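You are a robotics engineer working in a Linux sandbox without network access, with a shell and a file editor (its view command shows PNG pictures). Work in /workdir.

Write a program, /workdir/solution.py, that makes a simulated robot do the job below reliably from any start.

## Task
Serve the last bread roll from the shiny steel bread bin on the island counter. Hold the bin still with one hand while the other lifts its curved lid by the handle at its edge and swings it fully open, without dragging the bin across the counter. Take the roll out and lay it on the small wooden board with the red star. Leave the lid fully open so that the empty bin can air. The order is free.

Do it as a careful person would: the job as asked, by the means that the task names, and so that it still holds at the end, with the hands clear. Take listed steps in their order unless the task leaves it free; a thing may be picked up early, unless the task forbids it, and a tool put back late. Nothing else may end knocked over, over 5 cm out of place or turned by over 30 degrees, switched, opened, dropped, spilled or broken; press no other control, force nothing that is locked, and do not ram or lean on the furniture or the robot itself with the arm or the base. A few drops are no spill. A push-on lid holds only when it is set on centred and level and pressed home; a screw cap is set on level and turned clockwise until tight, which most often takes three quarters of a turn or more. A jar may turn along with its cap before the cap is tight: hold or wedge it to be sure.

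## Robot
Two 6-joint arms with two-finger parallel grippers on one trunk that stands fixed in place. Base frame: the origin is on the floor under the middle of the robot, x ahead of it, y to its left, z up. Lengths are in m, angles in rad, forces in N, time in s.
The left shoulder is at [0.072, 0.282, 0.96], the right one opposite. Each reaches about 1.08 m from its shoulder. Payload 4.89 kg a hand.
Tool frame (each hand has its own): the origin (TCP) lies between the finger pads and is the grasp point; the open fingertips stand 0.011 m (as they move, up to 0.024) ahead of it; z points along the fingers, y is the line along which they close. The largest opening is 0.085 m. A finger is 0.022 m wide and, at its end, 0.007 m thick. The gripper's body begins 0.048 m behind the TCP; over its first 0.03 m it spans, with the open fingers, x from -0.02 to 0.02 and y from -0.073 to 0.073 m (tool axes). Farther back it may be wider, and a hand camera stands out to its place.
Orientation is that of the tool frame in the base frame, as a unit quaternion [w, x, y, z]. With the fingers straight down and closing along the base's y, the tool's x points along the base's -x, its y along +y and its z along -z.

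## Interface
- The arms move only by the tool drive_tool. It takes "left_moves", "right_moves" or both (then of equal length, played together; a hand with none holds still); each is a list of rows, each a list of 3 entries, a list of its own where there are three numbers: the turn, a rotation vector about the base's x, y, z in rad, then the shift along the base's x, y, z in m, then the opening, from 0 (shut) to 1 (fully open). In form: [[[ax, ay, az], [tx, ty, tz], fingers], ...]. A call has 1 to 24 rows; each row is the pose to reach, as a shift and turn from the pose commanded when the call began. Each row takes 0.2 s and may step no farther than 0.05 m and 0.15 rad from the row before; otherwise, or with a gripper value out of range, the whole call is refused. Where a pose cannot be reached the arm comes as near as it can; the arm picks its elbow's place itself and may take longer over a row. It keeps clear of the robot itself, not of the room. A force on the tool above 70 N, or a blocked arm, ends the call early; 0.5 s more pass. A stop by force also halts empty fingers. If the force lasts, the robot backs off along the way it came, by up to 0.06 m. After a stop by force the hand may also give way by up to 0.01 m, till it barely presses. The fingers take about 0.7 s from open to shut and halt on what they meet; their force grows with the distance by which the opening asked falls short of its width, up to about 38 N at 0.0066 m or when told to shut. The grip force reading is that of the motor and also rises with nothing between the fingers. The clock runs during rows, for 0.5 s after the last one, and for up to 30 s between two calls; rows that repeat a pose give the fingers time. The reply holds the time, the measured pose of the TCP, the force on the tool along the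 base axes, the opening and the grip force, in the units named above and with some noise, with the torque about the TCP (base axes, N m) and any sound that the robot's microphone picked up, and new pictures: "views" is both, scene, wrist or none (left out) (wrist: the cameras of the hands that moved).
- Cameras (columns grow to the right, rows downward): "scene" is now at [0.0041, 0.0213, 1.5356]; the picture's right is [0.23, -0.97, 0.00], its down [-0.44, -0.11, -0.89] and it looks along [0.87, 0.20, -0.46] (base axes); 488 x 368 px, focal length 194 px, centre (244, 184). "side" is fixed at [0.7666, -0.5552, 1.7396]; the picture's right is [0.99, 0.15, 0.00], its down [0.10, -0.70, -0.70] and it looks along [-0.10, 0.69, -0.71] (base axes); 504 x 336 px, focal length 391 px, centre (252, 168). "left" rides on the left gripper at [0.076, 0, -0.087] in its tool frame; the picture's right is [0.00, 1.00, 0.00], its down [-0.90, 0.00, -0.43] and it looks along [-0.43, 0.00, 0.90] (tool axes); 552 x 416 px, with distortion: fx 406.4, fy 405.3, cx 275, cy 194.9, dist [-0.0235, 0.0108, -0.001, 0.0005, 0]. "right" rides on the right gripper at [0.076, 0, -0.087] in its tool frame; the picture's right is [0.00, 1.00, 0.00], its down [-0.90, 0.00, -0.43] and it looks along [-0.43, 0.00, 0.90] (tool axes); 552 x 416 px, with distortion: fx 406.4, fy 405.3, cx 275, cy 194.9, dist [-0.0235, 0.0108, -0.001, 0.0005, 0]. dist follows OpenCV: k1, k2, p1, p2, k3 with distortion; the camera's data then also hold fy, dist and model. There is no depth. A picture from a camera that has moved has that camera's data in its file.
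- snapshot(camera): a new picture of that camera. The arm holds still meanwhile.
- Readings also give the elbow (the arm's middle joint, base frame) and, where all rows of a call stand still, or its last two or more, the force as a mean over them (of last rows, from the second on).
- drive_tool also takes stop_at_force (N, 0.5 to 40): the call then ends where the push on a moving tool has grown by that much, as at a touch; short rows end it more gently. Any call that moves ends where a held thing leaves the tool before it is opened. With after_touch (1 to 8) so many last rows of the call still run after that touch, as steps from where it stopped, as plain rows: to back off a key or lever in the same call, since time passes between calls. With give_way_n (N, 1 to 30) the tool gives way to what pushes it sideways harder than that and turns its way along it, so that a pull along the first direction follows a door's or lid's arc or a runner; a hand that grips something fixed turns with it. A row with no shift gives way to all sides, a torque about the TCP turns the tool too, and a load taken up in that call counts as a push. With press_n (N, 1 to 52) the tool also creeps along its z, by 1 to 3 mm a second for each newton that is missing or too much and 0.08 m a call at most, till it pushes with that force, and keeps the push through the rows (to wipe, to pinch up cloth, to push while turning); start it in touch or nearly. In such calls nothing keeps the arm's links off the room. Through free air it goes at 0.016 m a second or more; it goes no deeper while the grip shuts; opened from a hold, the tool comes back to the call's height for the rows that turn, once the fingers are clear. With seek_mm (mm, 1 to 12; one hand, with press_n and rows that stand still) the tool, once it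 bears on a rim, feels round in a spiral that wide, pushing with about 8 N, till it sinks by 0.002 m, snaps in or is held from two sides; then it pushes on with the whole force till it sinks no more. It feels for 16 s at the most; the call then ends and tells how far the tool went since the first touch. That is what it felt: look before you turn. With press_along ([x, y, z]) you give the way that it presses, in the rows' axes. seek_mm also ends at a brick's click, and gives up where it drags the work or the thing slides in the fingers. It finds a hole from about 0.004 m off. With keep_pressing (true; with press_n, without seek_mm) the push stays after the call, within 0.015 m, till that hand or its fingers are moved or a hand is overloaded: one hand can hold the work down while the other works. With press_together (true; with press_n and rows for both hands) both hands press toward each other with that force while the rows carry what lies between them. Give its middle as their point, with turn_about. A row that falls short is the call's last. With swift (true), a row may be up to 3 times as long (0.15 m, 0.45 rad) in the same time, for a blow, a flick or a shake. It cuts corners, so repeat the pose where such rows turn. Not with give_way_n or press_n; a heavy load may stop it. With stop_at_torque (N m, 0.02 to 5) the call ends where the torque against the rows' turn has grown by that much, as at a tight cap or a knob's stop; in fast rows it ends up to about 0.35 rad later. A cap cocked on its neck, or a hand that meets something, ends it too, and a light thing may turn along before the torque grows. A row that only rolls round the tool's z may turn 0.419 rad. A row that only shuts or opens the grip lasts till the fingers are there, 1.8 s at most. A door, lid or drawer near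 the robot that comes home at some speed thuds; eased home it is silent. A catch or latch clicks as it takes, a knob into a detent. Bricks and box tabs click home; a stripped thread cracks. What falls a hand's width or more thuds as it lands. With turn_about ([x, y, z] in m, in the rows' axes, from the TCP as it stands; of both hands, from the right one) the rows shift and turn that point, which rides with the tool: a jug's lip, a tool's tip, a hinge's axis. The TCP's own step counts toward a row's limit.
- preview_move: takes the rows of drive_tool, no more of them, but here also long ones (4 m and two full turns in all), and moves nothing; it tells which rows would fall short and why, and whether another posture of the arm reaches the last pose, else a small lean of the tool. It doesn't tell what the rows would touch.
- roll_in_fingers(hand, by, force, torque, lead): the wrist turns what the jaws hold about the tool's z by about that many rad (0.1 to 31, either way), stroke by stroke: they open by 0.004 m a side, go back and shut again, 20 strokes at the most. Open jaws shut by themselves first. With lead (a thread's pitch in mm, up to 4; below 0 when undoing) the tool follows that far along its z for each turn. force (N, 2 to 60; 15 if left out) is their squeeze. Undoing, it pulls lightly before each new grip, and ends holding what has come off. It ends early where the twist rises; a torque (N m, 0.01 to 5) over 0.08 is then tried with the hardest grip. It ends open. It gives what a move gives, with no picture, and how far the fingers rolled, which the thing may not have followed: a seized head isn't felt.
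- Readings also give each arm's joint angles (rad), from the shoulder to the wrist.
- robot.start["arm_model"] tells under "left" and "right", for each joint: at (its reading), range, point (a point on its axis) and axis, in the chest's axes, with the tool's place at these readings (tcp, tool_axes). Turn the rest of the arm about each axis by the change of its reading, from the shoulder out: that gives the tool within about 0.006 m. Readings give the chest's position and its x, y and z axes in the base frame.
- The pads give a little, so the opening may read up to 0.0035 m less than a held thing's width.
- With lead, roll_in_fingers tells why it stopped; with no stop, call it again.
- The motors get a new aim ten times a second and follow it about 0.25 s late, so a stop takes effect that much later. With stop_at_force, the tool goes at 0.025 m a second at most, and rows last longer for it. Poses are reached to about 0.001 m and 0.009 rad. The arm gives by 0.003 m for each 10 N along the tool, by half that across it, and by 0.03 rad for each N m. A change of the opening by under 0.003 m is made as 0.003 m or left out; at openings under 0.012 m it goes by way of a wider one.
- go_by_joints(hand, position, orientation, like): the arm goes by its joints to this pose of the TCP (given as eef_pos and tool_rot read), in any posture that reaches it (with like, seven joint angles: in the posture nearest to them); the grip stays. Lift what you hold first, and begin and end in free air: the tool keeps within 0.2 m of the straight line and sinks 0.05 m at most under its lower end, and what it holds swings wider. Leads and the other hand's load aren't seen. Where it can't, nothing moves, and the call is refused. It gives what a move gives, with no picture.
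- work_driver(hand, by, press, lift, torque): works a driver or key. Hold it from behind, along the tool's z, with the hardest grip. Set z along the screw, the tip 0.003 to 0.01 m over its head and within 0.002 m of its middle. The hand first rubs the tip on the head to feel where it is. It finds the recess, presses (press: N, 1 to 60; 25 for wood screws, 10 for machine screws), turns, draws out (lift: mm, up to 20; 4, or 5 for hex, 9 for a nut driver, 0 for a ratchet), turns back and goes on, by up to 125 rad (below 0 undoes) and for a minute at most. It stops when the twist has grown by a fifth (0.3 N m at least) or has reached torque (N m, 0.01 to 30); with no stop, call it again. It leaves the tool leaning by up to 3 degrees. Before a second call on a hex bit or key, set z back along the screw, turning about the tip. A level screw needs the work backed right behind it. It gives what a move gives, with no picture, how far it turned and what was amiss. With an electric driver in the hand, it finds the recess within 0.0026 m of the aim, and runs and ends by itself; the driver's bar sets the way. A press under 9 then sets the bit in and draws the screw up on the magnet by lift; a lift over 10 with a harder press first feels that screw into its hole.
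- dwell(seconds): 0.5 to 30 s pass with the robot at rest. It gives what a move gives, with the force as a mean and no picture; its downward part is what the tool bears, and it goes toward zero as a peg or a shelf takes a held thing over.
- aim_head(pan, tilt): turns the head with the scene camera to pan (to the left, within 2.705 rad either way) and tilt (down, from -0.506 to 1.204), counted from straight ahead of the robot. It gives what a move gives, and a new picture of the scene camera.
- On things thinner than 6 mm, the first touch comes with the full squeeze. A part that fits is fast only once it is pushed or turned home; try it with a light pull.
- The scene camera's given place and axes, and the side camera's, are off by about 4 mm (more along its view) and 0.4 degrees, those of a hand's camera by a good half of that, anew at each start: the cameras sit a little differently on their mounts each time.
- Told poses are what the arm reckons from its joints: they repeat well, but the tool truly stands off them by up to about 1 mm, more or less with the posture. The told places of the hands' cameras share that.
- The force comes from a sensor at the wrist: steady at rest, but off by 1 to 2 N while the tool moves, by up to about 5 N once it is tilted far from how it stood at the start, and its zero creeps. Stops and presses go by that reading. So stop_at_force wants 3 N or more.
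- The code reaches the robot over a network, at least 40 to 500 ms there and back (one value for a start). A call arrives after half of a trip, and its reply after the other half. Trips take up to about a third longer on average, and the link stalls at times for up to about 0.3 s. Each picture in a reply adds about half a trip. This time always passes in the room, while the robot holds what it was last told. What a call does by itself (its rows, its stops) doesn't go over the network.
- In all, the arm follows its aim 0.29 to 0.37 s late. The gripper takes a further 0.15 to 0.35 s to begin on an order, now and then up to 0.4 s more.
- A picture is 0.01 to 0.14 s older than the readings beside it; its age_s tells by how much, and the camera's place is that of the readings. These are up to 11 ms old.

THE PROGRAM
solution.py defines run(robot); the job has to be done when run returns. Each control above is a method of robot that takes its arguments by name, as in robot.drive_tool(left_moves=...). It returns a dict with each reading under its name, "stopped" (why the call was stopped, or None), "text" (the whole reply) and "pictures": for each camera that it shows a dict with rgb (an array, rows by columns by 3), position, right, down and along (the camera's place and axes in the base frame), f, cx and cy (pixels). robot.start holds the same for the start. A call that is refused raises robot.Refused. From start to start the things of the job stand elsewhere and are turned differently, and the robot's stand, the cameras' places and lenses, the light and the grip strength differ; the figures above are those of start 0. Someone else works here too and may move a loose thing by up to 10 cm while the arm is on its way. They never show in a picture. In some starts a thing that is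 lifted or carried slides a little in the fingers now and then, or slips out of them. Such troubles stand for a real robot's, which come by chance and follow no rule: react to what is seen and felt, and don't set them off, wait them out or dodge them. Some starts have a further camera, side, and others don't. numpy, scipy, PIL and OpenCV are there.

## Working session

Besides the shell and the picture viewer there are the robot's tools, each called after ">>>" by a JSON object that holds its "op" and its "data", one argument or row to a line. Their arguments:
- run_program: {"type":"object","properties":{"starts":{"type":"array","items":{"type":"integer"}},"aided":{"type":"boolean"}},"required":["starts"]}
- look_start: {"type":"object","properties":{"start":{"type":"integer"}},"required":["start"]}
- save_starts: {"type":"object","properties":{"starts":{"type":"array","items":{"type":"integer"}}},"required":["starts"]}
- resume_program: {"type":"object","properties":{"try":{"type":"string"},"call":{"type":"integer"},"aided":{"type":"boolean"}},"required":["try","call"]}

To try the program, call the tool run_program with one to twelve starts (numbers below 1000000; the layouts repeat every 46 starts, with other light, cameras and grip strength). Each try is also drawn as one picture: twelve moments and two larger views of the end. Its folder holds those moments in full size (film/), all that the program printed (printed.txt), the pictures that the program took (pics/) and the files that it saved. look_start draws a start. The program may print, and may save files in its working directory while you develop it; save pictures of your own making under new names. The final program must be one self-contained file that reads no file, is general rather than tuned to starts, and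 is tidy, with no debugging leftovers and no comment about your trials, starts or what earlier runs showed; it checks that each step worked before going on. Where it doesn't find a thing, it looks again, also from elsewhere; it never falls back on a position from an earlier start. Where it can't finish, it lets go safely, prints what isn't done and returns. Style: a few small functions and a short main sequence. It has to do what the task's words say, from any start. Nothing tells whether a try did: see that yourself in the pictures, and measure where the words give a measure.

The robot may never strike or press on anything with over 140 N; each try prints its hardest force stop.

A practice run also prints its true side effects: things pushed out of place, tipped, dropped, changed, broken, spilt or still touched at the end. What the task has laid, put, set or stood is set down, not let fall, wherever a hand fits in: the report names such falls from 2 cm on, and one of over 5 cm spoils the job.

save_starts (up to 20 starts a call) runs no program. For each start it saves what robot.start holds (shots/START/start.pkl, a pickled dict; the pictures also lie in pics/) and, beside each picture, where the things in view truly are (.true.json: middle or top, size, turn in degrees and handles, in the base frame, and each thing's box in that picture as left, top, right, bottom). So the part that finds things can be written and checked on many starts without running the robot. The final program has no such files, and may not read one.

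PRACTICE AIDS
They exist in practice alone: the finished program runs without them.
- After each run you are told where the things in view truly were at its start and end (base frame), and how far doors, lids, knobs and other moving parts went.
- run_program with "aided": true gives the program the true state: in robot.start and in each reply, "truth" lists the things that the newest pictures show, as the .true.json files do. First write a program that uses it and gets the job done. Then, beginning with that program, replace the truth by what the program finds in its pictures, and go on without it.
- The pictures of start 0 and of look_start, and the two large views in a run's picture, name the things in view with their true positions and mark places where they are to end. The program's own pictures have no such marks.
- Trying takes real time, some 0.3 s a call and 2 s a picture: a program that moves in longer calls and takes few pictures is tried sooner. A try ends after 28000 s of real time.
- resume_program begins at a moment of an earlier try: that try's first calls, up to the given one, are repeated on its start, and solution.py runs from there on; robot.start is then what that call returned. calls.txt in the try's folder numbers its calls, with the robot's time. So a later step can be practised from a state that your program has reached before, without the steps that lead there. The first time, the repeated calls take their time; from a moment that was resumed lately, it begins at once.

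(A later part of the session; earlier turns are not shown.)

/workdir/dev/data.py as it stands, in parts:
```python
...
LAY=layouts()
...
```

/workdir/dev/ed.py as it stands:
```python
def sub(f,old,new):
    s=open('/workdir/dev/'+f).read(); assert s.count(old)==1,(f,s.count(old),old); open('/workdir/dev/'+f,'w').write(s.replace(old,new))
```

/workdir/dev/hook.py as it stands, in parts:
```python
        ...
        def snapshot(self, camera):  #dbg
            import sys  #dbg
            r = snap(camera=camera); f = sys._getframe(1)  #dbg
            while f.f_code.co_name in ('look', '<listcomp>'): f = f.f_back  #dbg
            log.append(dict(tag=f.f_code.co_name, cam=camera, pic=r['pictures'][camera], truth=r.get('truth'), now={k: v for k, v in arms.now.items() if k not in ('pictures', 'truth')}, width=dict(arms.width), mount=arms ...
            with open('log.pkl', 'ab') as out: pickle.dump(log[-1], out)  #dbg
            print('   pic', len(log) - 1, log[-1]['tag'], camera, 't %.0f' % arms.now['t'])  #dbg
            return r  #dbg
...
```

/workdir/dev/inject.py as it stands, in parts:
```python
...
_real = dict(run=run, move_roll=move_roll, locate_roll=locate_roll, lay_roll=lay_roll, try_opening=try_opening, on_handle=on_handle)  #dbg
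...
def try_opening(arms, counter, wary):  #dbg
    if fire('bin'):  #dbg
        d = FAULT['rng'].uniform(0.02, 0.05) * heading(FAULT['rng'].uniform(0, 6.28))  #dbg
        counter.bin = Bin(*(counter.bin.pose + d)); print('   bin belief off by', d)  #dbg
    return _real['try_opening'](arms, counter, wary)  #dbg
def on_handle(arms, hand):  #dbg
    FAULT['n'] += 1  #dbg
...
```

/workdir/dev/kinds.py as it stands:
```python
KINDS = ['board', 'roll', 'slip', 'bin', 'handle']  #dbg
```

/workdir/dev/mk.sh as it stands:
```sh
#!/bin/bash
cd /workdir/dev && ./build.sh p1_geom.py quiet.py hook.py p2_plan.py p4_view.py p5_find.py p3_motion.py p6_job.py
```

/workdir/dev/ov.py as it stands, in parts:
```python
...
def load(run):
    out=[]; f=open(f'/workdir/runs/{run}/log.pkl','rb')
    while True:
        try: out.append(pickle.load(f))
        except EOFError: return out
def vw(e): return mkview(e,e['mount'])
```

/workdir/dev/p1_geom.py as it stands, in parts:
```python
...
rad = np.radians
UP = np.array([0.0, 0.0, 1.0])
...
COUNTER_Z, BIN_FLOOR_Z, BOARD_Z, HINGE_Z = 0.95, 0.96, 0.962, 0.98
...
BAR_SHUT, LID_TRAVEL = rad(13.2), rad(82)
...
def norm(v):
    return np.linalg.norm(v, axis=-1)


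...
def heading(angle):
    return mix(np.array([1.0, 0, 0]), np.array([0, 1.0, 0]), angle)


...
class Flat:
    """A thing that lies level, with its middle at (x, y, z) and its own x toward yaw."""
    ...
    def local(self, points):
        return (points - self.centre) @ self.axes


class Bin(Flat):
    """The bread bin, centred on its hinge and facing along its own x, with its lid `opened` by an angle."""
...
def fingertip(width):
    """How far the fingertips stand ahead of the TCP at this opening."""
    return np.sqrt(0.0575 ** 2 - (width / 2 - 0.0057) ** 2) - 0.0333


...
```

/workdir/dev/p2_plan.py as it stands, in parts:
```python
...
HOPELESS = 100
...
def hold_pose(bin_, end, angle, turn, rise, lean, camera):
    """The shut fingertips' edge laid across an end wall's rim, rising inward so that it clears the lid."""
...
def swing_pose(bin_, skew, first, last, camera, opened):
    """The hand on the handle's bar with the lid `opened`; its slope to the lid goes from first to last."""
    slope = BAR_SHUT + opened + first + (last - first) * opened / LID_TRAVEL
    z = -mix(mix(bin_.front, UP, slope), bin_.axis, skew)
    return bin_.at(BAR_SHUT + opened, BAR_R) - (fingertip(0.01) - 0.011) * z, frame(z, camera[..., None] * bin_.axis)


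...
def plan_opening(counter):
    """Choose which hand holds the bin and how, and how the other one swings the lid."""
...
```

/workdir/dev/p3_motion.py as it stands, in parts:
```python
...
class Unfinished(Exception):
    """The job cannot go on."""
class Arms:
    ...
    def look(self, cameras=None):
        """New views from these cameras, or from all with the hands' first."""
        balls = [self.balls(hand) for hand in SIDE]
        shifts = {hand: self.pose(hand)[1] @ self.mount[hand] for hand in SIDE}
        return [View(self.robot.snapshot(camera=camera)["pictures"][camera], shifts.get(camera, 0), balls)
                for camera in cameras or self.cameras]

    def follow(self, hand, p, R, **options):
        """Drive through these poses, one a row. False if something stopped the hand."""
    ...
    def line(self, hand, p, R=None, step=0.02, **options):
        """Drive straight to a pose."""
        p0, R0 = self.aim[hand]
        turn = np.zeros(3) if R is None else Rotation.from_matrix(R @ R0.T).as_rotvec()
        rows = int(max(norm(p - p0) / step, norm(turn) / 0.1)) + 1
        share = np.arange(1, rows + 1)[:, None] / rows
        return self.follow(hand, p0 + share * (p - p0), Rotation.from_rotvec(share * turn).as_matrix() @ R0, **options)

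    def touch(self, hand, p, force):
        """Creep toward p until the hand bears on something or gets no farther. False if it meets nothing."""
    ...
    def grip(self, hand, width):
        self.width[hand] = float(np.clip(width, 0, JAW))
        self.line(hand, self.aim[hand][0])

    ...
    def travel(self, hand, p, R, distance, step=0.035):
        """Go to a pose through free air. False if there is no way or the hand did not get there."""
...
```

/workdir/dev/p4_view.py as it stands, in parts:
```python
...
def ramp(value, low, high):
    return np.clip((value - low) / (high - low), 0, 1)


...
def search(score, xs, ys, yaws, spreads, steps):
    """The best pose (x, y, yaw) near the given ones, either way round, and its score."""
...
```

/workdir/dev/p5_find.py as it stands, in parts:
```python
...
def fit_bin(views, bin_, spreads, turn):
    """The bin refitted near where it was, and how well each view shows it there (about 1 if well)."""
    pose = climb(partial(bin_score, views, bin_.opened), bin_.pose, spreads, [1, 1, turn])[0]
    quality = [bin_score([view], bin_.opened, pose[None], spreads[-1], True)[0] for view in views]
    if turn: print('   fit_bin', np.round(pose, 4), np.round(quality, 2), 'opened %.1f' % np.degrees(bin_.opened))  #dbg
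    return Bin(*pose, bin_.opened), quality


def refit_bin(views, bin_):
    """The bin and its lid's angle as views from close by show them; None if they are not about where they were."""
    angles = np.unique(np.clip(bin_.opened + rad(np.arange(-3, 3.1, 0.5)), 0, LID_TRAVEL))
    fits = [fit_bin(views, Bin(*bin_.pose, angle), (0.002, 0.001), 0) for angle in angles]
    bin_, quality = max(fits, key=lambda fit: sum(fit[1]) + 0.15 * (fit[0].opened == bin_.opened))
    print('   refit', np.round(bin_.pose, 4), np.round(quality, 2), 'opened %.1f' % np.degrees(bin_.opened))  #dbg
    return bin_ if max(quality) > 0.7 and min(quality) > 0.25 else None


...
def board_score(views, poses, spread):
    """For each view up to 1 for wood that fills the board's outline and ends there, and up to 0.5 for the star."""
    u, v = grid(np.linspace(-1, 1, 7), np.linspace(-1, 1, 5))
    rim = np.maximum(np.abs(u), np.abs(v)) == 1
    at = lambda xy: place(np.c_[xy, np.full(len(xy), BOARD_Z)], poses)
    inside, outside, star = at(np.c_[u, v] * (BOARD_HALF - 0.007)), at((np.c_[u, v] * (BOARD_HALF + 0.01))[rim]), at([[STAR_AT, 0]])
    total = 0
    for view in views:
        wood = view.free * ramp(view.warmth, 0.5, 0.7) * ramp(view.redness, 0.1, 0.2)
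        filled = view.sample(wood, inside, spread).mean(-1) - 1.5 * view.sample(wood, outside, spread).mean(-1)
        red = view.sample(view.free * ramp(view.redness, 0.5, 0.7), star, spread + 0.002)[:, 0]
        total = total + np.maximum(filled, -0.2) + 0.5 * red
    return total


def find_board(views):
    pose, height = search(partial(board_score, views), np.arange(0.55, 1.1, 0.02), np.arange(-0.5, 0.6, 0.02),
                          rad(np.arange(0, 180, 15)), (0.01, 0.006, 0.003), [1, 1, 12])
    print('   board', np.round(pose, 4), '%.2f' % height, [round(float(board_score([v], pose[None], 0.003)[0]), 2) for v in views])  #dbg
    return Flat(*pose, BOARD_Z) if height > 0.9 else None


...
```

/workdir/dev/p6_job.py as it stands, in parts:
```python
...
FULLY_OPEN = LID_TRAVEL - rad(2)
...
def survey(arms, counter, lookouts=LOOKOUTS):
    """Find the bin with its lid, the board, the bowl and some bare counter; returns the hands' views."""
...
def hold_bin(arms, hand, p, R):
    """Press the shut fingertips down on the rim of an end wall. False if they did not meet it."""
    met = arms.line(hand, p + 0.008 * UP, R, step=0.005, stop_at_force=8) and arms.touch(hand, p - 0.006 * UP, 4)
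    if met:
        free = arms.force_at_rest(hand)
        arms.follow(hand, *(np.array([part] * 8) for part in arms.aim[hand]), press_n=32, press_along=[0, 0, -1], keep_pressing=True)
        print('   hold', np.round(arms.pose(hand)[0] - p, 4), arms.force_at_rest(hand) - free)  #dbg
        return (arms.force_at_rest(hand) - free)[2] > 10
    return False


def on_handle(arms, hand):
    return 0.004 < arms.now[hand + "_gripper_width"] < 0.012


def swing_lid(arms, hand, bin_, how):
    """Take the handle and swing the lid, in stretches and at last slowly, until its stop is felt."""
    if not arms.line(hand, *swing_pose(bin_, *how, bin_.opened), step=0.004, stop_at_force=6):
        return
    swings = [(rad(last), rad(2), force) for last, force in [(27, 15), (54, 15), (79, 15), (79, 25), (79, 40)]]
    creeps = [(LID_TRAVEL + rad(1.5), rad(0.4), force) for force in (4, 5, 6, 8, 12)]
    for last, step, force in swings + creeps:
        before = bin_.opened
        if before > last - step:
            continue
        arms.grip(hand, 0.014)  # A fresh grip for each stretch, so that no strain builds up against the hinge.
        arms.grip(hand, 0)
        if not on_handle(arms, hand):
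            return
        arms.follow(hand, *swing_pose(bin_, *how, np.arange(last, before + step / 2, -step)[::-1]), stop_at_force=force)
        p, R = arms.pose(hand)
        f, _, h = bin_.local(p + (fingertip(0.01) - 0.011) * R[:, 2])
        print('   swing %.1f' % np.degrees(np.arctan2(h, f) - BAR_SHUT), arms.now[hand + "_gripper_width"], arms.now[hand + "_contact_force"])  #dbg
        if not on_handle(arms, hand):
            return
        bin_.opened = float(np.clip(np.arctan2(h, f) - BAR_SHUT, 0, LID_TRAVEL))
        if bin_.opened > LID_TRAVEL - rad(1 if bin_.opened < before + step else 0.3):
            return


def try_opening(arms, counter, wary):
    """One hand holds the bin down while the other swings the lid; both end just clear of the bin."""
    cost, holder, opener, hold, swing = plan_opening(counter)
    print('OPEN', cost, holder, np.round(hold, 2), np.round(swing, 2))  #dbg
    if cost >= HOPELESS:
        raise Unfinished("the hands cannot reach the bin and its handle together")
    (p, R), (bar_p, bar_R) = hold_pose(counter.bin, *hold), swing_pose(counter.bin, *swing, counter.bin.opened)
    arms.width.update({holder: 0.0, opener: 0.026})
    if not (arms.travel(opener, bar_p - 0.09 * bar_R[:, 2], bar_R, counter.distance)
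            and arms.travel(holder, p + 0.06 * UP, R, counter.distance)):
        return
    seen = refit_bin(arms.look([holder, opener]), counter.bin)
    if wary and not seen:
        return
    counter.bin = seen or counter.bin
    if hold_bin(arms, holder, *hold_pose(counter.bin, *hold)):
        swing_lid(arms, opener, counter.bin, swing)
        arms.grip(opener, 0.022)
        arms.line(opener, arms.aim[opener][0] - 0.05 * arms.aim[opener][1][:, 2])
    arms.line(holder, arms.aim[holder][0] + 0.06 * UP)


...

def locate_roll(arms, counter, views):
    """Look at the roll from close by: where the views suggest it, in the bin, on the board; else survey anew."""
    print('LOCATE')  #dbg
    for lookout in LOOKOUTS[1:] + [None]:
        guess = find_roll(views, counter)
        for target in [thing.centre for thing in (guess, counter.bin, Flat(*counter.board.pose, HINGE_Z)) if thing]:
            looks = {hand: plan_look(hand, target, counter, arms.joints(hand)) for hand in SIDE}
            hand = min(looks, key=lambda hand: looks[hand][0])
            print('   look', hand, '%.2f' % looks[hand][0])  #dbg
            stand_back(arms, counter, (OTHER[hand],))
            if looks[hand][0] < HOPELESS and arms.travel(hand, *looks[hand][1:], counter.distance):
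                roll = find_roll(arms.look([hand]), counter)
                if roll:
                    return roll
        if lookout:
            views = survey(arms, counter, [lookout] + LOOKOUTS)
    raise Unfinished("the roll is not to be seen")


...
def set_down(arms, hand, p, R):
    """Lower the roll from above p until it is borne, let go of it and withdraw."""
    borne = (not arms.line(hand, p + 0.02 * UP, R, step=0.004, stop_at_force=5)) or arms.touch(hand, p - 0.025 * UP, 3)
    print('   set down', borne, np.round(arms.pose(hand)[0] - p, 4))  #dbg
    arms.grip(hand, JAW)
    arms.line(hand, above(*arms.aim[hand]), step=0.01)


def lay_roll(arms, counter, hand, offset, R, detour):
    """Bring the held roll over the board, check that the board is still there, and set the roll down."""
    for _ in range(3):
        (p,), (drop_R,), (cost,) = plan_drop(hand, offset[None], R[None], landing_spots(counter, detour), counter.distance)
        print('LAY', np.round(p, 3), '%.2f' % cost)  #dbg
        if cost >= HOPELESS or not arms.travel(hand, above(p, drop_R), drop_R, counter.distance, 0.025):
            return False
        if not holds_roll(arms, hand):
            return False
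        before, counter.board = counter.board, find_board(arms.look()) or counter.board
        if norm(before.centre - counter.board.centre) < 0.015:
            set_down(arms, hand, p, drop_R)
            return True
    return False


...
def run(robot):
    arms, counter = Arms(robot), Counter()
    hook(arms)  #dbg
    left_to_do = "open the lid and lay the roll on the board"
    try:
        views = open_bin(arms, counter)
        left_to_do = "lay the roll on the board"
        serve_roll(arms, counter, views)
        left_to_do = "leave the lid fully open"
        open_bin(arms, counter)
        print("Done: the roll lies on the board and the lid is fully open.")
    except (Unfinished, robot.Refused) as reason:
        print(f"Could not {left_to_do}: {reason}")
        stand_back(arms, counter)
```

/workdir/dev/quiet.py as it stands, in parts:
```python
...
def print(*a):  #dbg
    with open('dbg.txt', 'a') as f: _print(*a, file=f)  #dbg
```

```bash
cd /workdir/dev; python3 - <<'E'
from ed import sub
sub('p5_find.py','ramp(view.warmth, 0.5, 0.7)','ramp(view.warmth, 0.42, 0.6)')
sub('p5_find.py','''def refit_bin(views, bin_):
    """The bin and its lid's angle as views from close by show them; None if they are not about where they were."""
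    angles = np.unique(np.clip(bin_.opened + rad(np.arange(-3, 3.1, 0.5)), 0, LID_TRAVEL))
    fits = [fit_bin(views, Bin(*bin_.pose, angle), (0.002, 0.001), 0) for angle in angles]
''','''def refit_bin(close, earlier, bin_):
    """The bin and its lid's angle from the close and the earlier views together; None if it has been moved since."""
    angles = np.unique(np.clip(bin_.opened + rad(np.arange(-3, 3.1, 0.5)), 0, LID_TRAVEL))
    fits = [fit_bin(close + earlier, Bin(*bin_.pose, angle), (0.002, 0.0015), 0) for angle in angles]
''')
sub('p5_find.py','sum(fit[1]) + 0.15 * (fit[0].opened == bin_.opened))','sum(fit[1]) + 0.2 * (fit[0].opened == bin_.opened))')
sub('p5_find.py','return bin_ if max(quality) > 0.7 and min(quality) > 0.25 else None','return bin_ if np.mean(quality[:len(close)]) > 0.46 else None')
sub('p5_find.py','''def find_board(views):
    pose, height = search(partial(board_score, views), np.arange(0.55, 1.1, 0.02), np.arange(-0.5, 0.6, 0.02),
                          rad(np.arange(0, 180, 15)), (0.01, 0.006, 0.003), [1, 1, 12])
''','''def find_board(views, known=None):
    """The board. A known one, which may be mostly hidden, is kept unless it shows clearly better elsewhere."""
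    score = partial(board_score, views)
    pose, height = search(score, np.arange(0.55, 1.1, 0.02), np.arange(-0.5, 0.6, 0.02), rad(np.arange(0, 180, 15)),
                          (0.01, 0.006, 0.003), [1, 1, 12])
''')
sub('p5_find.py','''    return Flat(*pose, BOARD_Z) if height > 0.9 else None''','''    if known and (norm((pose - known.pose)[:2]) < 0.02 or score(known.pose[None], 0.003)[0] > height - 0.15):
        return known
    return Flat(*pose, BOARD_Z) if height > (0.4 if known else 0.9) else None''')
sub('p6_job.py','''        before, counter.board = counter.board, find_board(arms.look()) or counter.board
        if norm(before.centre - counter.board.centre) < 0.015:
            set_down(arms, hand, p, drop_R)
            return True
''','''        board = find_board(arms.look(), counter.board)
        if board is counter.board:
            set_down(arms, hand, p, drop_R)
            return True
        if not board:
            return False
        counter.board = board
''')
sub('p6_job.py','arms.touch(hand, p - 0.006 * UP, 4)','arms.touch(hand, p - 0.008 * UP, 4)')
s=open('p6_job.py').read()
a,b=s.index('def swing_lid'),s.index('def locate_roll')
s=s[:a]+'''def swing_to(arms, hand, bin_, how, last, step, force):
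    """Swing the lid on to the angle `last`, or until it resists with that force. False if the handle is not held."""
    arms.grip(hand, 0.014)  # A fresh grip, so that no strain builds up against the hinge.
    arms.grip(hand, 0)
    if on_handle(arms, hand):
        angles = np.arange(last, bin_.opened + step / 2, -step)[::-1]
        arms.follow(hand, *swing_pose(bin_, *how, angles), stop_at_force=force)
    if not on_handle(arms, hand):
        return False
    p, R = arms.pose(hand)
    front, _, height = bin_.local(p + (fingertip(0.01) - 0.011) * R[:, 2])
    bin_.opened = float(np.clip(np.arctan2(height, front) - BAR_SHUT, 0, LID_TRAVEL))
    print('   swing %.1f' % np.degrees(np.arctan2(height, front) - BAR_SHUT), arms.now[hand + "_gripper_width"], arms.now[hand + "_contact_force"])  #dbg
    return True


def swing_lid(arms, hand, bin_, how, force):
    """Take the handle and swing the lid, in stretches and at last slowly, until its stop is felt."""
    if not arms.line(hand, *swing_pose(bin_, *how, bin_.opened), step=0.004, stop_at_force=6):
        return
    for last in rad([27, 54, 79]):
        if bin_.opened < last - rad(2):
            if not swing_to(arms, hand, bin_, how, last, rad(2), force) or bin_.opened < last - rad(3):
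                return
    for share in (0.27, 0.33, 0.4, 0.55, 0.8):
        before = bin_.opened
        if not swing_to(arms, hand, bin_, how, LID_TRAVEL + rad(1.5), rad(0.4), share * force):
            return
        if bin_.opened > LID_TRAVEL - rad(1 if bin_.opened < before + rad(0.4) else 0.3):
            return


def try_opening(arms, counter, views, force, wary):
    """One hand holds the bin down while the other swings the lid; both end just clear of the bin."""
    cost, holder, opener, hold, swing = plan_opening(counter)
    print('OPEN', cost, holder, np.round(hold, 2), np.round(swing, 2))  #dbg
    if cost >= HOPELESS:
        raise Unfinished("the hands cannot reach the bin and its handle together")
    (p, R), (bar_p, bar_R) = hold_pose(counter.bin, *hold), swing_pose(counter.bin, *swing, counter.bin.opened)
    arms.width.update({holder: 0.0, opener: 0.026})
    if not (arms.travel(opener, bar_p - 0.09 * bar_R[:, 2], bar_R, counter.distance)
            and arms.travel(holder, p + 0.06 * UP, R, counter.distance)):
        return
    seen = refit_bin(arms.look([holder, opener]), views, counter.bin)
    if wary and not seen:
        return
    counter.bin = seen or counter.bin
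    if hold_bin(arms, holder, *hold_pose(counter.bin, *hold)):
        swing_lid(arms, opener, counter.bin, swing, force)
        arms.grip(opener, 0.022)
        arms.line(opener, arms.aim[opener][0] - 0.05 * arms.aim[opener][1][:, 2])
    arms.line(holder, arms.aim[holder][0] + 0.06 * UP)


def open_bin(arms, counter, enough=FULLY_OPEN):
    """Open the lid, more firmly at each attempt, until the cameras show it fully open; returns the last views."""
    views = survey(arms, counter)
    for attempt, force in enumerate((15, 15, 20, 28, 40)):
        if counter.bin.opened < FULLY_OPEN:
            try_opening(arms, counter, views, force, wary=attempt < 2)
            views = survey(arms, counter)
    if counter.bin.opened < enough:
        raise Unfinished("the lid is not fully open")
    return views


'''+s[b:]
s=s.replace("        views = open_bin(arms, counter)\n","        views = open_bin(arms, counter, enough=rad(75))\n")
open('p6_job.py','w').write(s)
sub('inject.py','def try_opening(arms, counter, wary):','def try_opening(arms, counter, views, force, wary):')
sub('inject.py',"""counter.bin = Bin(*(counter.bin.pose + d)); print('   bin belief off by', d)  #dbg
    return _real['try_opening'](arms, counter, wary)""","""counter.bin = Bin(*(counter.bin.pose + d)); print('   bin belief off by', d)  #dbg
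        for v in views: v.eye = v.eye + d  #dbg
    return _real['try_opening'](arms, counter, views, force, wary)""")
E
./build.sh p1_geom.py quiet.py hook.py p2_plan.py p4_view.py p5_find.py p3_motion.py p6_job.py kinds.py inject.py
cat > v23.py <<'E'
import glob,os,sys,p5_find,pickle,re
from ov import *
msg=[]
p5_find.print=lambda *a:msg.append(a)
part=int(sys.argv[1])
for d in sorted(glob.glob('/workdir/runs/01[03678]_*'))[part::2]:
    run=os.path.basename(d)
    if 'FIRE bin' in open(d+'/dbg.txt').read(): continue
    T=Bin(*LAY[int(run.split('start')[1])%46]['bin']); L=load(run)
    sv=[vw(e) for e in L[:2]]; cl=[vw(e) for e in L if e['tag']=='try_opening'][:2]
    b=fit_bin(sv,Bin(*(T.pose+[.002,.002,0])),(0.003,0.002),6)[0]
    r=refit_bin(cl,sv,b); q=msg[-1][2]
    rng=np.random.default_rng(int(run.split('start')[1])); w=[]
    for dist in (0.015,0.04):
        dd=dist*heading(rng.uniform(0,6.28))
        for v in sv: v.eye=v.eye+dd
        refit_bin(cl,sv,Bin(*(b.pose+dd))); w.append(round(float(msg[-1][2][:2].mean()),2))
        for v in sv: v.eye=v.eye-dd
    print('%.2f'%q[:2].mean(),run,r and (T.local(r.centre)[:2]*1000).round(1),r and np.degrees(r.opened),'wrong',*w,flush=True)
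E
(OMP_NUM_THREADS=1 timeout 570 python3 v23.py 0 > /tmp/a0.txt 2>&1 & OMP_NUM_THREADS=1 timeout 570 python3 v23.py 1 > /tmp/a1.txt 2>&1; wait); cat /tmp/a0.txt /tmp/a1.txt | sort -n | head -8;  cat /tmp/a0.txt /tmp/a1.txt | wc -l; cat /tmp/a0.txt /tmp/a1.txt | grep -v " 0.0 wrong"; cat /tmp/a0.txt /tmp/a1.txt | awk '{print $(NF-1)}' | sort -n | tail -5 | xargs;  cat /tmp/a0.txt /tmp/a1.txt | awk '{print $NF}' | sort -n | tail -5 | xargs
```

```text
1080 ../solution.py
0.50 018_start442 [ 1.6 -1.9] 0.0 wrong 0.31 0.13
0.52 016_start352 [ 1.6 -0.9] 0.0 wrong 0.36 0.24
0.52 018_start488 [ 1.1 -1.7] 0.0 wrong 0.32 0.14
0.56 016_start162 [2.7 1.7] 0.0 wrong 0.21 0.24
0.57 013_start14 [0.6 0.8] 0.0 wrong 0.25 0.21
0.58 017_start92010 [-0.2 -1.3] 0.0 wrong 0.19 0.09
0.59 010_start29 [0.6 1.6] 0.0 wrong 0.29 0.13
0.59 013_start18 [-2.8  1.2] 0.0 wrong 0.16 0.1
56
0.36 0.37 0.37 0.44 0.44
0.28 0.3 0.31 0.36 0.38
```

>>> {"op": "run_program", "data": {
  "starts": [442,488,93,187,235,304,352,673,707,753,799,845]
}}

```text
start 442: the program ran to its end; ended at 235 s after 101 calls; force stops 0; side effects: none; picture: runs/020_start442/film.png
truly, at the start (base frame, m): bread bin middle [0.832, 0.23, 1.029], turned -41.0 degrees; bread bin lid middle [0.783, 0.173, 1.06], turned to -0.0 degrees (shut 0.0, open 82.0); breakfast board middle [0.951, -0.101, 0.956], turned -105.0 degrees
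truly, at the end (base frame, m): bread bin middle [0.832, 0.23, 1.029], turned -41.0 degrees; bread bin lid middle [0.877, 0.282, 1.065], turned to 82.0 degrees (shut 0.0, open 82.0); bread roll middle [0.952, -0.1, 0.982]; breakfast board middle [0.951, -0.101, 0.956], turned -105.0 degrees
truly, parts that move: bread bin lid turns from 0 (shut) to 82 (open) degrees: -0 at the start, -0 to 82 on the way, 82 at the end; tin cupboard top drawer slides from 0 (shut) to 225 (open) mm: 0 at the start, 0 to 0 on the way, 0 at the end

start 488: the program ran to its end; ended at 218 s after 118 calls; force stops 0; side effects: roll on the floor; picture: runs/020_start488/film.png
truly, at the start (base frame, m): bread bin middle [0.832, 0.23, 1.029], turned -41.0 degrees; bread bin lid middle [0.783, 0.173, 1.06], turned to -0.0 degrees (shut 0.0, open 82.0); breakfast board middle [0.951, -0.101, 0.956], turned -105.0 degrees
truly, at the end (base frame, m): bread bin middle [0.832, 0.23, 1.029], turned -41.0 degrees; bread bin lid middle [0.877, 0.282, 1.065], turned to 82.0 degrees (shut 0.0, open 82.0); bread roll middle [0.617, 0.005, 0.021]; breakfast board middle [0.951, -0.101, 0.956], turned -105.0 degrees
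truly, parts that move: bread bin lid turns from 0 (shut) to 82 (open) degrees: -0 at the start, -0 to 82 on the way, 82 at the end; tin cupboard top drawer slides from 0 (shut) to 225 (open) mm: 0 at the start, 0 to 0 on the way, 0 at the end

start 93: the program ran to its end; ended at 187 s after 106 calls; force stops 0; side effects: none; picture: runs/020_start93/film.png
truly, at the start (base frame, m): bread bin middle [0.858, 0.253, 1.029], turned -12.0 degrees; bread bin lid middle [0.843, 0.18, 1.06], turned to -0.0 degrees (shut 0.0, open 82.0); breakfast board middle [0.731, -0.126, 0.956], turned -80.0 degrees
truly, at the end (base frame, m): bread bin middle [0.858, 0.253, 1.029], turned -12.0 degrees; bread bin lid middle [0.872, 0.32, 1.065], turned to 82.0 degrees (shut 0.0, open 82.0); bread roll middle [0.732, -0.137, 0.982]; breakfast board middle [0.731, -0.126, 0.956], turned -80.0 degrees
truly, parts that move: bread bin lid turns from 0 (shut) to 82 (open) degrees: -0 at the start, -0 to 82 on the way, 82 at the end; tin cupboard top drawer slides from 0 (shut) to 225 (open) mm: 0 at the start, 0 to 0 on the way, 0 at the end; salad cupboard top drawer slides from 0 (shut) to 225 (open) mm: 0 at the start, 0 to 0 on the way, 0 at the end

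start 187: the program ran to its end; ended at 206 s after 93 calls; force stops 0; side effects: none; picture: runs/020_start187/film.png
truly, at the start (base frame, m): bread bin middle [0.874, 0.211, 1.029], turned -99.0 degrees; bread bin lid middle [0.8, 0.223, 1.06], turned to -0.0 degrees (shut 0.0, open 82.0); breakfast board middle [0.836, -0.11, 0.956], turned -87.0 degrees
truly, at the end (base frame, m): bread bin middle [0.874, 0.211, 1.029], turned -99.0 degrees; bread bin lid middle [0.942, 0.2, 1.065], turned to 82.0 degrees (shut 0.0, open 82.0); bread roll middle [0.834, -0.116, 0.982]; breakfast board middle [0.836, -0.11, 0.956], turned -87.0 degrees
truly, parts that move: bread bin lid turns from 0 (shut) to 82 (open) degrees: -0 at the start, -0 to 82 on the way, 82 at the end; tin cupboard top drawer slides from 0 (shut) to 225 (open) mm: 0 at the start, 0 to 0 on the way, 0 at the end; salad cupboard top drawer slides from 0 (shut) to 225 (open) mm: 0 at the start, 0 to 0 on the way, 0 at the end

start 235: the program ran to its end; ended at 192 s after 95 calls; force stops 0; side effects: none; picture: runs/020_start235/film.png
truly, at the start (base frame, m): bread bin middle [0.823, 0.164, 1.029], turned -29.0 degrees; bread bin lid middle [0.787, 0.099, 1.06], turned to -0.0 degrees (shut 0.0, open 82.0); breakfast board middle [0.906, -0.174, 0.956], turned -71.0 degrees
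truly, at the end (base frame, m): bread bin middle [0.823, 0.164, 1.029], turned -29.0 degrees; bread bin lid middle [0.856, 0.225, 1.065], turned to 82.0 degrees (shut 0.0, open 82.0); bread roll middle [0.903, -0.175, 0.982]; breakfast board middle [0.906, -0.174, 0.956], turned -71.0 degrees
truly, parts that move: bread bin lid turns from 0 (shut) to 82 (open) degrees: -0 at the start, -0 to 82 on the way, 82 at the end; tin cupboard top drawer slides from 0 (shut) to 225 (open) mm: 0 at the start, 0 to 0 on the way, 0 at the end

start 304: the program ran to its end; ended at 257 s after 132 calls; force stops 0; side effects: none; picture: runs/020_start304/film.png
truly, at the start (base frame, m): bread bin middle [0.832, 0.23, 1.029], turned -41.0 degrees; bread bin lid middle [0.783, 0.173, 1.06], turned to -0.0 degrees (shut 0.0, open 82.0); breakfast board middle [0.951, -0.101, 0.956], turned -105.0 degrees
truly, at the end (base frame, m): bread bin middle [0.832, 0.23, 1.029], turned -41.0 degrees; bread bin lid middle [0.877, 0.283, 1.065], turned to 82.0 degrees (shut 0.0, open 82.0); bread roll middle [0.947, -0.1, 0.984]; breakfast board middle [0.951, -0.101, 0.956], turned -105.0 degrees
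truly, parts that move: bread bin lid turns from 0 (shut) to 82 (open) degrees: -0 at the start, -0 to 82 on the way, 82 at the end; tin cupboard top drawer slides from 0 (shut) to 225 (open) mm: 0 at the start, 0 to 0 on the way, 0 at the end

start 352: the program ran to its end; ended at 189 s after 97 calls; force stops 0; side effects: none; picture: runs/020_start352/film.png
truly, at the start (base frame, m): bread bin middle [0.853, 0.215, 1.029], turned -61.0 degrees; bread bin lid middle [0.788, 0.178, 1.06], turned to -0.0 degrees (shut 0.0, open 82.0); breakfast board middle [0.797, -0.15, 0.956], turned 88.0 degrees
truly, at the end (base frame, m): bread bin middle [0.856, 0.218, 1.029], turned -60.0 degrees; bread bin lid middle [0.915, 0.252, 1.066], turned to 81.5 degrees (shut 0.0, open 82.0); bread roll middle [0.797, -0.153, 0.982]; breakfast board middle [0.797, -0.15, 0.956], turned 88.0 degrees
truly, parts that move: bread bin lid turns from 0 (shut) to 82 (open) degrees: -0 at the start, -0 to 81.5 on the way, 81.5 at the end; tin cupboard top drawer slides from 0 (shut) to 225 (open) mm: 0 at the start, 0 to 0 on the way, 0 at the end; salad cupboard top drawer slides from 0 (shut) to 225 (open) mm: 0 at the start, 0 to 0 on the way, 0 at the end

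start 673: the program ran to its end; ended at 284 s after 136 calls; force stops 0; side effects: none; picture: runs/020_start673/film.png
truly, at the start (base frame, m): bread bin middle [0.853, 0.22, 1.029], turned -143.0 degrees; bread bin lid middle [0.808, 0.28, 1.06], turned to -0.0 degrees (shut 0.0, open 82.0); breakfast board middle [0.948, -0.089, 0.956], turned -9.0 degrees
truly, at the end (base frame, m): bread bin middle [0.853, 0.22, 1.029], turned -143.0 degrees; bread bin lid middle [0.894, 0.165, 1.065], turned to 82.0 degrees (shut 0.0, open 82.0); bread roll middle [0.942, -0.086, 0.982]; breakfast board middle [0.948, -0.089, 0.956], turned -9.0 degrees
truly, parts that move: bread bin lid turns from 0 (shut) to 82 (open) degrees: -0 at the start, -0 to 82 on the way, 82 at the end; tin cupboard top drawer slides from 0 (shut) to 225 (open) mm: 0 at the start, 0 to 0 on the way, 0 at the end

start 707: the program ran to its end; ended at 261 s after 133 calls; force stops 0; side effects: none; picture: runs/020_start707/film.png
truly, at the start (base frame, m): bread bin middle [0.824, 0.176, 1.029], turned -150.0 degrees; bread bin lid middle [0.786, 0.241, 1.06], turned to -0.0 degrees (shut 0.0, open 82.0); breakfast board middle [0.914, -0.18, 0.956], turned 107.0 degrees
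truly, at the end (base frame, m): bread bin middle [0.824, 0.176, 1.029], turned -150.0 degrees; bread bin lid middle [0.859, 0.117, 1.065], turned to 82.0 degrees (shut 0.0, open 82.0); bread roll middle [0.912, -0.177, 0.982]; breakfast board middle [0.914, -0.18, 0.956], turned 107.0 degrees
truly, parts that move: bread bin lid turns from 0 (shut) to 82 (open) degrees: -0 at the start, -0 to 82 on the way, 82 at the end; tin cupboard top drawer slides from 0 (shut) to 225 (open) mm: 0 at the start, 0 to 0 on the way, 0 at the end

start 753: the program ran to its end; ended at 262 s after 127 calls; force stops 0; side effects: none; picture: runs/020_start753/film.png
truly, at the start (base frame, m): bread bin middle [0.824, 0.176, 1.029], turned -150.0 degrees; bread bin lid middle [0.786, 0.241, 1.06], turned to -0.0 degrees (shut 0.0, open 82.0); breakfast board middle [0.914, -0.18, 0.956], turned 107.0 degrees
truly, at the end (base frame, m): bread bin middle [0.824, 0.176, 1.029], turned -150.0 degrees; bread bin lid middle [0.859, 0.117, 1.065], turned to 82.0 degrees (shut 0.0, open 82.0); bread roll middle [0.912, -0.177, 0.982]; breakfast board middle [0.914, -0.18, 0.956], turned 107.0 degrees
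truly, parts that move: bread bin lid turns from 0 (shut) to 82 (open) degrees: -0 at the start, -0 to 82 on the way, 82 at the end; tin cupboard top drawer slides from 0 (shut) to 225 (open) mm: 0 at the start, 0 to 0 on the way, 0 at the end

start 799: the program ran to its end; ended at 258 s after 126 calls; force stops 0; side effects: none; picture: runs/020_start799/film.png
truly, at the start (base frame, m): bread bin middle [0.824, 0.176, 1.029], turned -150.0 degrees; bread bin lid middle [0.786, 0.241, 1.06], turned to -0.0 degrees (shut 0.0, open 82.0); breakfast board middle [0.914, -0.18, 0.956], turned 107.0 degrees
truly, at the end (base frame, m): bread bin middle [0.824, 0.176, 1.029], turned -150.0 degrees; bread bin lid middle [0.859, 0.117, 1.065], turned to 82.0 degrees (shut 0.0, open 82.0); bread roll middle [0.883, -0.185, 0.983]; breakfast board middle [0.914, -0.18, 0.956], turned 107.0 degrees
truly, parts that move: bread bin lid turns from 0 (shut) to 82 (open) degrees: -0 at the start, -0 to 82 on the way, 82 at the end; tin cupboard top drawer slides from 0 (shut) to 225 (open) mm: 0 at the start, 0 to 0 on the way, 0 at the end; salad cupboard top drawer slides from 0 (shut) to 225 (open) mm: 0 at the start, 0 to 0 on the way, 0 at the end

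start 845: the program ran to its end; ended at 280 s after 147 calls; force stops 0; side effects: none; picture: runs/020_start845/film.png
truly, at the start (base frame, m): bread bin middle [0.824, 0.176, 1.029], turned -150.0 degrees; bread bin lid middle [0.786, 0.241, 1.06], turned to -0.0 degrees (shut 0.0, open 82.0); breakfast board middle [0.914, -0.18, 0.956], turned 107.0 degrees
truly, at the end (base frame, m): bread bin middle [0.824, 0.176, 1.029], turned -150.0 degrees; bread bin lid middle [0.859, 0.116, 1.065], turned to 82.0 degrees (shut 0.0, open 82.0); bread roll middle [0.912, -0.175, 0.982]; breakfast board middle [0.914, -0.18, 0.956], turned 107.0 degrees
truly, parts that move: bread bin lid turns from 0 (shut) to 82 (open) degrees: -0 at the start, -0 to 82 on the way, 82 at the end; tin cupboard top drawer slides from 0 (shut) to 225 (open) mm: 0 at the start, 0 to 0 on the way, 0 at the end
```

```bash
cd /workdir/runs; for d in 020_start*; do echo "== $d: $(grep -E 'FIRE|belief|Could|Done' $d/dbg.txt | tr '\n' '|' | cut -c1-220) opens $(grep -c OPEN $d/dbg.txt) carries $(grep -c CARRY $d/dbg.txt)"; done; echo; grep -v -E "route|travel|pic " 020_start352/dbg.txt | cut -c1-150 | head -32; echo; grep -v -E "route|travel|pic " 020_start799/dbg.txt | cut -c1-150 | sed -n '/CARRY/,$p'
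```

```text
== 020_start187:    FIRE board|   board belief off by [ 0.00901708 -0.08954715  0.        ]|Done: the roll lies on the board and the lid is fully open.| opens 1 carries 1
== 020_start235:    FIRE bin|   bin belief off by [ 0.03936163 -0.02144603  0.        ]|Done: the roll lies on the board and the lid is fully open.| opens 2 carries 1
== 020_start304:    FIRE slip|Done: the roll lies on the board and the lid is fully open.| opens 1 carries 2
== 020_start352:    FIRE bin|   bin belief off by [-0.02795361 -0.03605163 -0.        ]|Done: the roll lies on the board and the lid is fully open.| opens 2 carries 1
== 020_start442:    FIRE roll|   roll belief off by [ 0.05787652 -0.04944923  0.        ]|Done: the roll lies on the board and the lid is fully open.| opens 1 carries 2
== 020_start488:    FIRE slip|Could not lay the roll on the board: the roll is not to be seen| opens 1 carries 1
== 020_start673:    FIRE roll|   roll belief off by [-0.06908989 -0.05176747  0.        ]|Done: the roll lies on the board and the lid is fully open.| opens 1 carries 3
== 020_start707:    FIRE board|   board belief off by [ 0.08998521 -0.0016315   0.        ]|Done: the roll lies on the board and the lid is fully open.| opens 1 carries 2
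== 020_start753:    FIRE board|   board belief off by [-0.01044428 -0.08939193 -0.        ]|Done: the roll lies on the board and the lid is fully open.| opens 1 carries 2
== 020_start799:    FIRE bin|   bin belief off by [-0.01786851 -0.02037062 -0.        ]|Done: the roll lies on the board and the lid is fully open.| opens 3 carries 1
== 020_start845:    FIRE handle|Done: the roll lies on the board and the lid is fully open.| opens 2 carries 2
== 020_start93:    FIRE board|   board belief off by [-0.08375394 -0.03294355 -0.        ]|Done: the roll lies on the board and the lid is fully open.| opens 1 carries 1

FAULT bin /workdir/runs/020_start352
   mount [ 0.0012 -0.0033  0.001 ] 1.84
   mount [ 0.0027 -0.002  -0.001 ] 1.88
SURVEY
   lid 0 margin 80 edges alone 0
   fit_bin [0.8517 0.2147 3.6512] [1.02 0.94] opened 0.0
   board [ 0.794  -0.148   3.1034] 2.95 [1.06, 1.32, 0.57]
   bowl [ 0.8727 -0.4     0.    ] 1.41
   FIRE bin
   bin belief off by [-0.02795361 -0.03605163 -0.        ]
OPEN 0.21390738667271786 right [ 1.    1.57 -0.38  0.31 -0.84 -1.  ] [ 0.    0.26 -0.26  1.  ]
   refit [0.8232 0.1788 3.6512] [0.05 0.27 1.16 1.01] opened 0.0
SURVEY
   lid 0 margin 6 edges alone 0
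   fit_bin [0.8157 0.1959 3.6112] [0.39 0.44] opened 0.0
   lid 0 margin 74 edges alone 0
   fit_bin [0.851  0.2147 3.6492] [1.01 0.95] opened 0.0
   board [ 0.794  -0.148   3.1034] 2.93 [1.05, 1.33, 0.56]
OPEN 0.24925043250367793 right [ 1.    1.57  0.    0.31 -0.84 -1.  ] [-0.35  0.26  0.   -1.  ]
   refit [0.8517 0.2142 3.6492] [0.64 0.61 1.12 1.  ] opened 0.0
   STOP right stopped in row 15 (right hand): the force on the tool changed by as much as was asked; the commanded
   touch right push -0.4 [-0.0001 -0.0004  0.0061]
   STOP right stopped in row 5 (right hand): the force on the tool changed by as much as was asked; the commanded 
   touch right push 0.1 [-0.0003 -0.0005  0.0061]
   hold [-0.0019 -0.0019 -0.0029] [ 0.8 -1.1 28.1]
   swing 26.8 0.0079 [3.0, 2.3, -2.4]
   swing 53.8 0.0079 [-2.1, 1.1, 3.9]
   swing 78.8 0.0079 [-1.8, 0.9, 2.5]
   swing 83.4 0.0079 [-1.0, -0.5, 0.3]
SURVEY
   lid 83 margin 63 edges alone 83
   fit_bin [0.8537 0.2172 3.6612] [0.83 0.92] opened 82.0

CARRY left 2.28
   roll [0.873  0.2328 0.5352] 0.81 [0.81]
   shift [0.0008 0.0002 0.0012]
   holds 0.0568 [1.5, 1.2, 1.0]
LAY [ 0.87  -0.188  0.987] 1.32
   holds 0.0568 [1.1, 0.6, 1.1]
   board [ 0.911  -0.179   3.4874] 0.83 [0.7, 0.13, -0.0]
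   STOP left stopped in row 21 (left hand): the force on the tool changed by as much as was asked; the commanded 
   touch left push 1.3 [-0.0003  0.0003  0.0272]
   set down True [-0.0002  0.0003  0.0022]
SURVEY
   lid 82 margin 56 edges alone 82
   fit_bin [0.8213 0.1765 2.0944] [0.74 1.09] opened 82.0
   board [ 0.908  -0.176   3.4754] 2.23 [0.53, 0.98, 0.71]
LOCATE
   roll [ 0.8706 -0.1764  1.5068] 1.38 [0.8, 0.58]
   look right 0.02
   roll [ 0.8796 -0.183   4.0368] 0.83 [0.83]
SURVEY
   lid 82 margin 55 edges alone 82
   fit_bin [0.8213 0.1765 2.0944] [0.73 1.06] opened 82.0
   board [ 0.909  -0.176   3.4754] 2.22 [0.52, 0.97, 0.73]
Done: the roll lies on the board and the lid is fully open.
```

View /workdir/runs/020_start488/film.png

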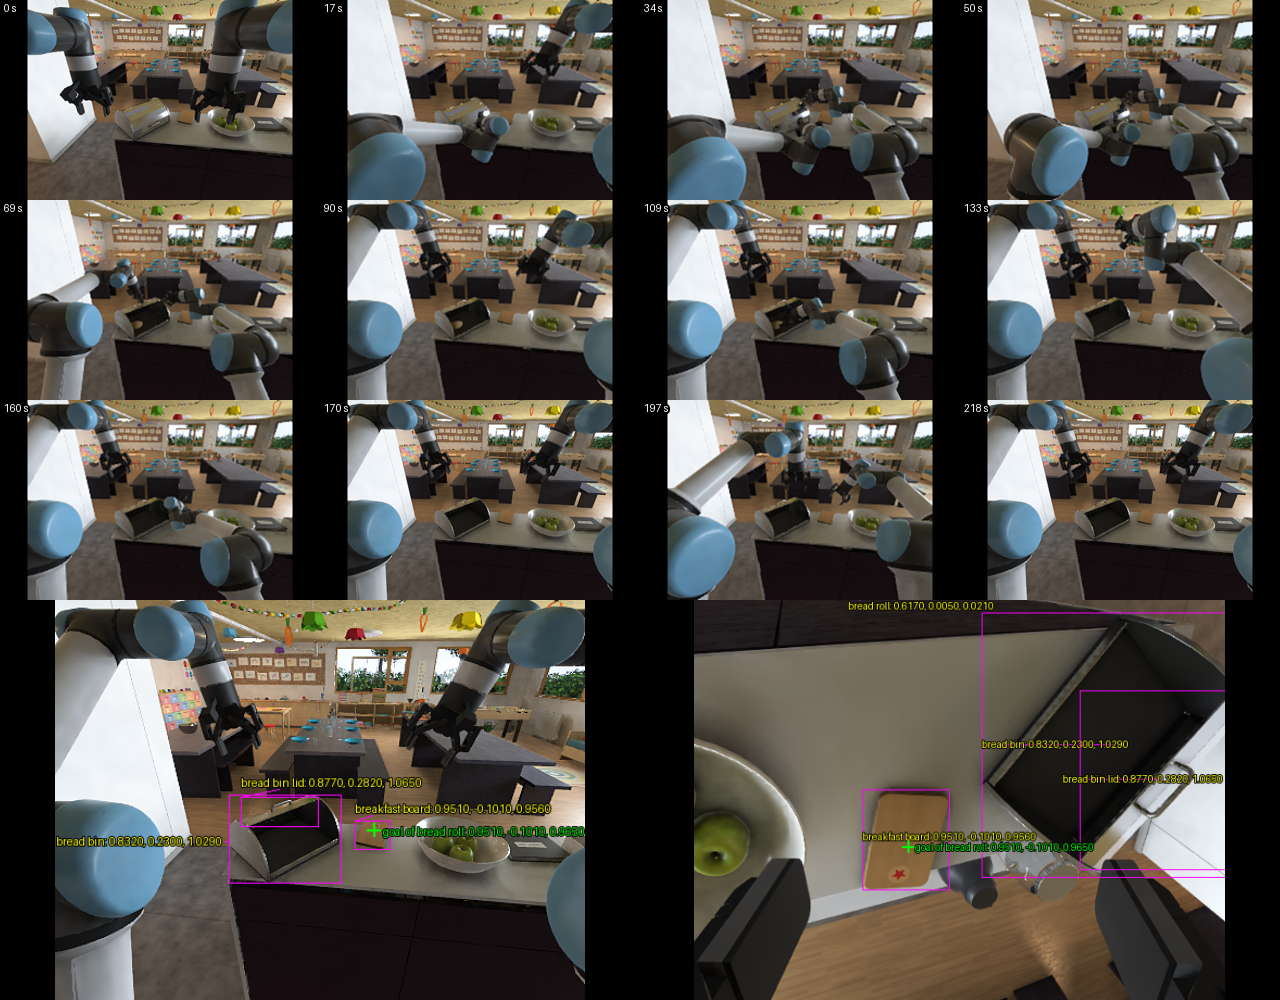

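```bash
cd /workdir/dev; sed -n 14,48p /workdir/runs/020_start352/calls.txt | xargs; cat > /workdir/solution.py <<'E'
def run(robot):
    r = robot.snapshot(camera="right")
    print({k: r[k] for k in r if k.startswith("right_") or k == "t"})
    print([t for t in r.get("truth", [])])
E
```

```text
14 35.5 s drive_tool 15 36.5 s drive_tool 16 36.6 s snapshot 17 36.7 s snapshot 18 36.8 s snapshot 19 48.0 s drive_tool 20 49.6 s drive_tool 21 54.8 s drive_tool 22 54.9 s snapshot 23 55.0 s snapshot 24 58.1 s drive_tool 25 59.2 s dwell 26 62.7 s drive_tool 27 63.8 s dwell 28 64.8 s dwell 29 66.3 s drive_tool 30 67.3 s dwell 31 68.3 s dwell 32 70.6 s drive_tool 33 71.7 s dwell 34 72.7 s dwell 35 78.8 s drive_tool 36 80.0 s drive_tool 37 81.3 s drive_tool 38 84.9 s drive_tool 39 86.2 s drive_tool 40 87.4 s drive_tool 41 91.1 s drive_tool 42 92.3 s drive_tool 43 93.6 s drive_tool 44 97.1 s drive_tool 45 98.9 s drive_tool 46 100.2 s drive_tool 47 103.2 s drive_tool 48 104.5 s drive_tool
```

>>> {"op": "resume_program", "data": {
  "try": "020_start352",
  "call": 34
}}

```text
start 352: the program ran to its end; ended at 73 s after 1 calls; force stops 0; side effects: bread bin is still touched; picture: runs/021_start352/film.png
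truly, at the start (base frame, m): bread bin middle [0.853, 0.215, 1.029], turned -61.0 degrees; bread bin lid middle [0.788, 0.178, 1.06], turned to -0.0 degrees (shut 0.0, open 82.0); breakfast board middle [0.797, -0.15, 0.956], turned 88.0 degrees
truly, at the end (base frame, m): bread bin middle [0.853, 0.215, 1.029], turned -61.0 degrees; bread bin lid middle [0.788, 0.178, 1.06], turned to -0.0 degrees (shut 0.0, open 82.0); breakfast board middle [0.797, -0.15, 0.956], turned 88.0 degrees; tin cupboard top drawer middle [0.757, 0.075, 0.811], slid to 0.0 (shut 0.0, open 0.225); apple middle [0.863, -0.339, 0.988], turned 140.0 degrees
truly, parts that move: bread bin lid turns from 0 (shut) to 82 (open) degrees: -0 at the start, -0 to -0 on the way, -0 at the end; tin cupboard top drawer slides from 0 (shut) to 225 (open) mm: 0 at the start, 0 to 0 on the way, 0 at the end
{}
[]
```

>>> {"op": "resume_program", "data": {
  "try": "020_start352",
  "call": 44
}}

```text
start 352: the program ran to its end; ended at 97 s after 1 calls; force stops 0; side effects: bread bin is still touched; bread bin lid is still touched; picture: runs/022_start352/film.png
truly, at the start (base frame, m): bread bin middle [0.853, 0.215, 1.029], turned -61.0 degrees; bread bin lid middle [0.788, 0.178, 1.06], turned to -0.0 degrees (shut 0.0, open 82.0); breakfast board middle [0.797, -0.15, 0.956], turned 88.0 degrees
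truly, at the end (base frame, m): bread bin middle [0.856, 0.218, 1.029], turned -60.0 degrees; bread bin lid middle [0.908, 0.248, 1.071], turned to 76.7 degrees (shut 0.0, open 82.0); bread roll middle [0.801, 0.268, 0.981]; breakfast board middle [0.797, -0.15, 0.956], turned 88.0 degrees; tin cupboard top drawer middle [0.757, 0.075, 0.811], slid to 0.0 (shut 0.0, open 0.225); apple middle [0.863, -0.339, 0.988], turned 140.0 degrees
truly, parts that move: bread bin lid turns from 0 (shut) to 82 (open) degrees: -0 at the start, -0 to 76.7 on the way, 76.7 at the end; tin cupboard top drawer slides from 0 (shut) to 225 (open) mm: 0 at the start, 0 to 0 on the way, 0 at the end
{}
[]
```

```bash
cat > /workdir/solution.py <<'E'
def run(robot):
    r = robot.dwell(seconds=0.5)
    print({k: r[k] for k in r if k.endswith(("eef_pos", "force", "moment", "rot", "width"))})
    robot.snapshot(camera="right")
E
```

```text
(no output)
```

>>> {"op": "resume_program", "data": {
  "try": "020_start352",
  "call": 34
}}

```text
start 352: the program ran to its end; ended at 74 s after 2 calls; force stops 0; side effects: bread bin is still touched; picture: runs/023_start352/film.png
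truly, at the start (base frame, m): bread bin middle [0.853, 0.215, 1.029], turned -61.0 degrees; bread bin lid middle [0.788, 0.178, 1.06], turned to -0.0 degrees (shut 0.0, open 82.0); breakfast board middle [0.797, -0.15, 0.956], turned 88.0 degrees
truly, at the end (base frame, m): bread bin middle [0.853, 0.215, 1.029], turned -61.0 degrees; bread bin lid middle [0.788, 0.178, 1.06], turned to -0.0 degrees (shut 0.0, open 82.0); breakfast board middle [0.797, -0.15, 0.956], turned 88.0 degrees; tin cupboard top drawer middle [0.757, 0.075, 0.811], slid to 0.0 (shut 0.0, open 0.225); apple middle [0.863, -0.339, 0.988], turned 140.0 degrees
truly, parts that move: bread bin lid turns from 0 (shut) to 82 (open) degrees: -0 at the start, -0 to -0 on the way, -0 at the end; tin cupboard top drawer slides from 0 (shut) to 225 (open) mm: 0 at the start, 0 to 0 on the way, 0 at the end
{'left_eef_pos': [0.6347, 0.1355, 1.0592], 'left_tool_rot': [0.384, 0.504, 0.685, 0.361], 'left_contact_force': [2.4, 1.3, 0.0], 'left_mean force': [2.44, 1.14, 0.25], 'left_moment': [-0.1, 0.18, -0.1], 'left_gripper_width': 0.026, 'left_finger_force': 0.0, 'right_eef_pos': [0.9176, 0.0613, 1.125], 'right_tool_rot': [-0.431, 0.742, -0.506, 0.082], 'right_contact_force': [0.3, -2.0, 30.3], 'right_mean force': [0.91, -1.53, 30.32], 'right_moment': [0.0, 0.15, 0.0], 'right_gripper_width': 0.0, 'right_finger_force': 16.4}
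```

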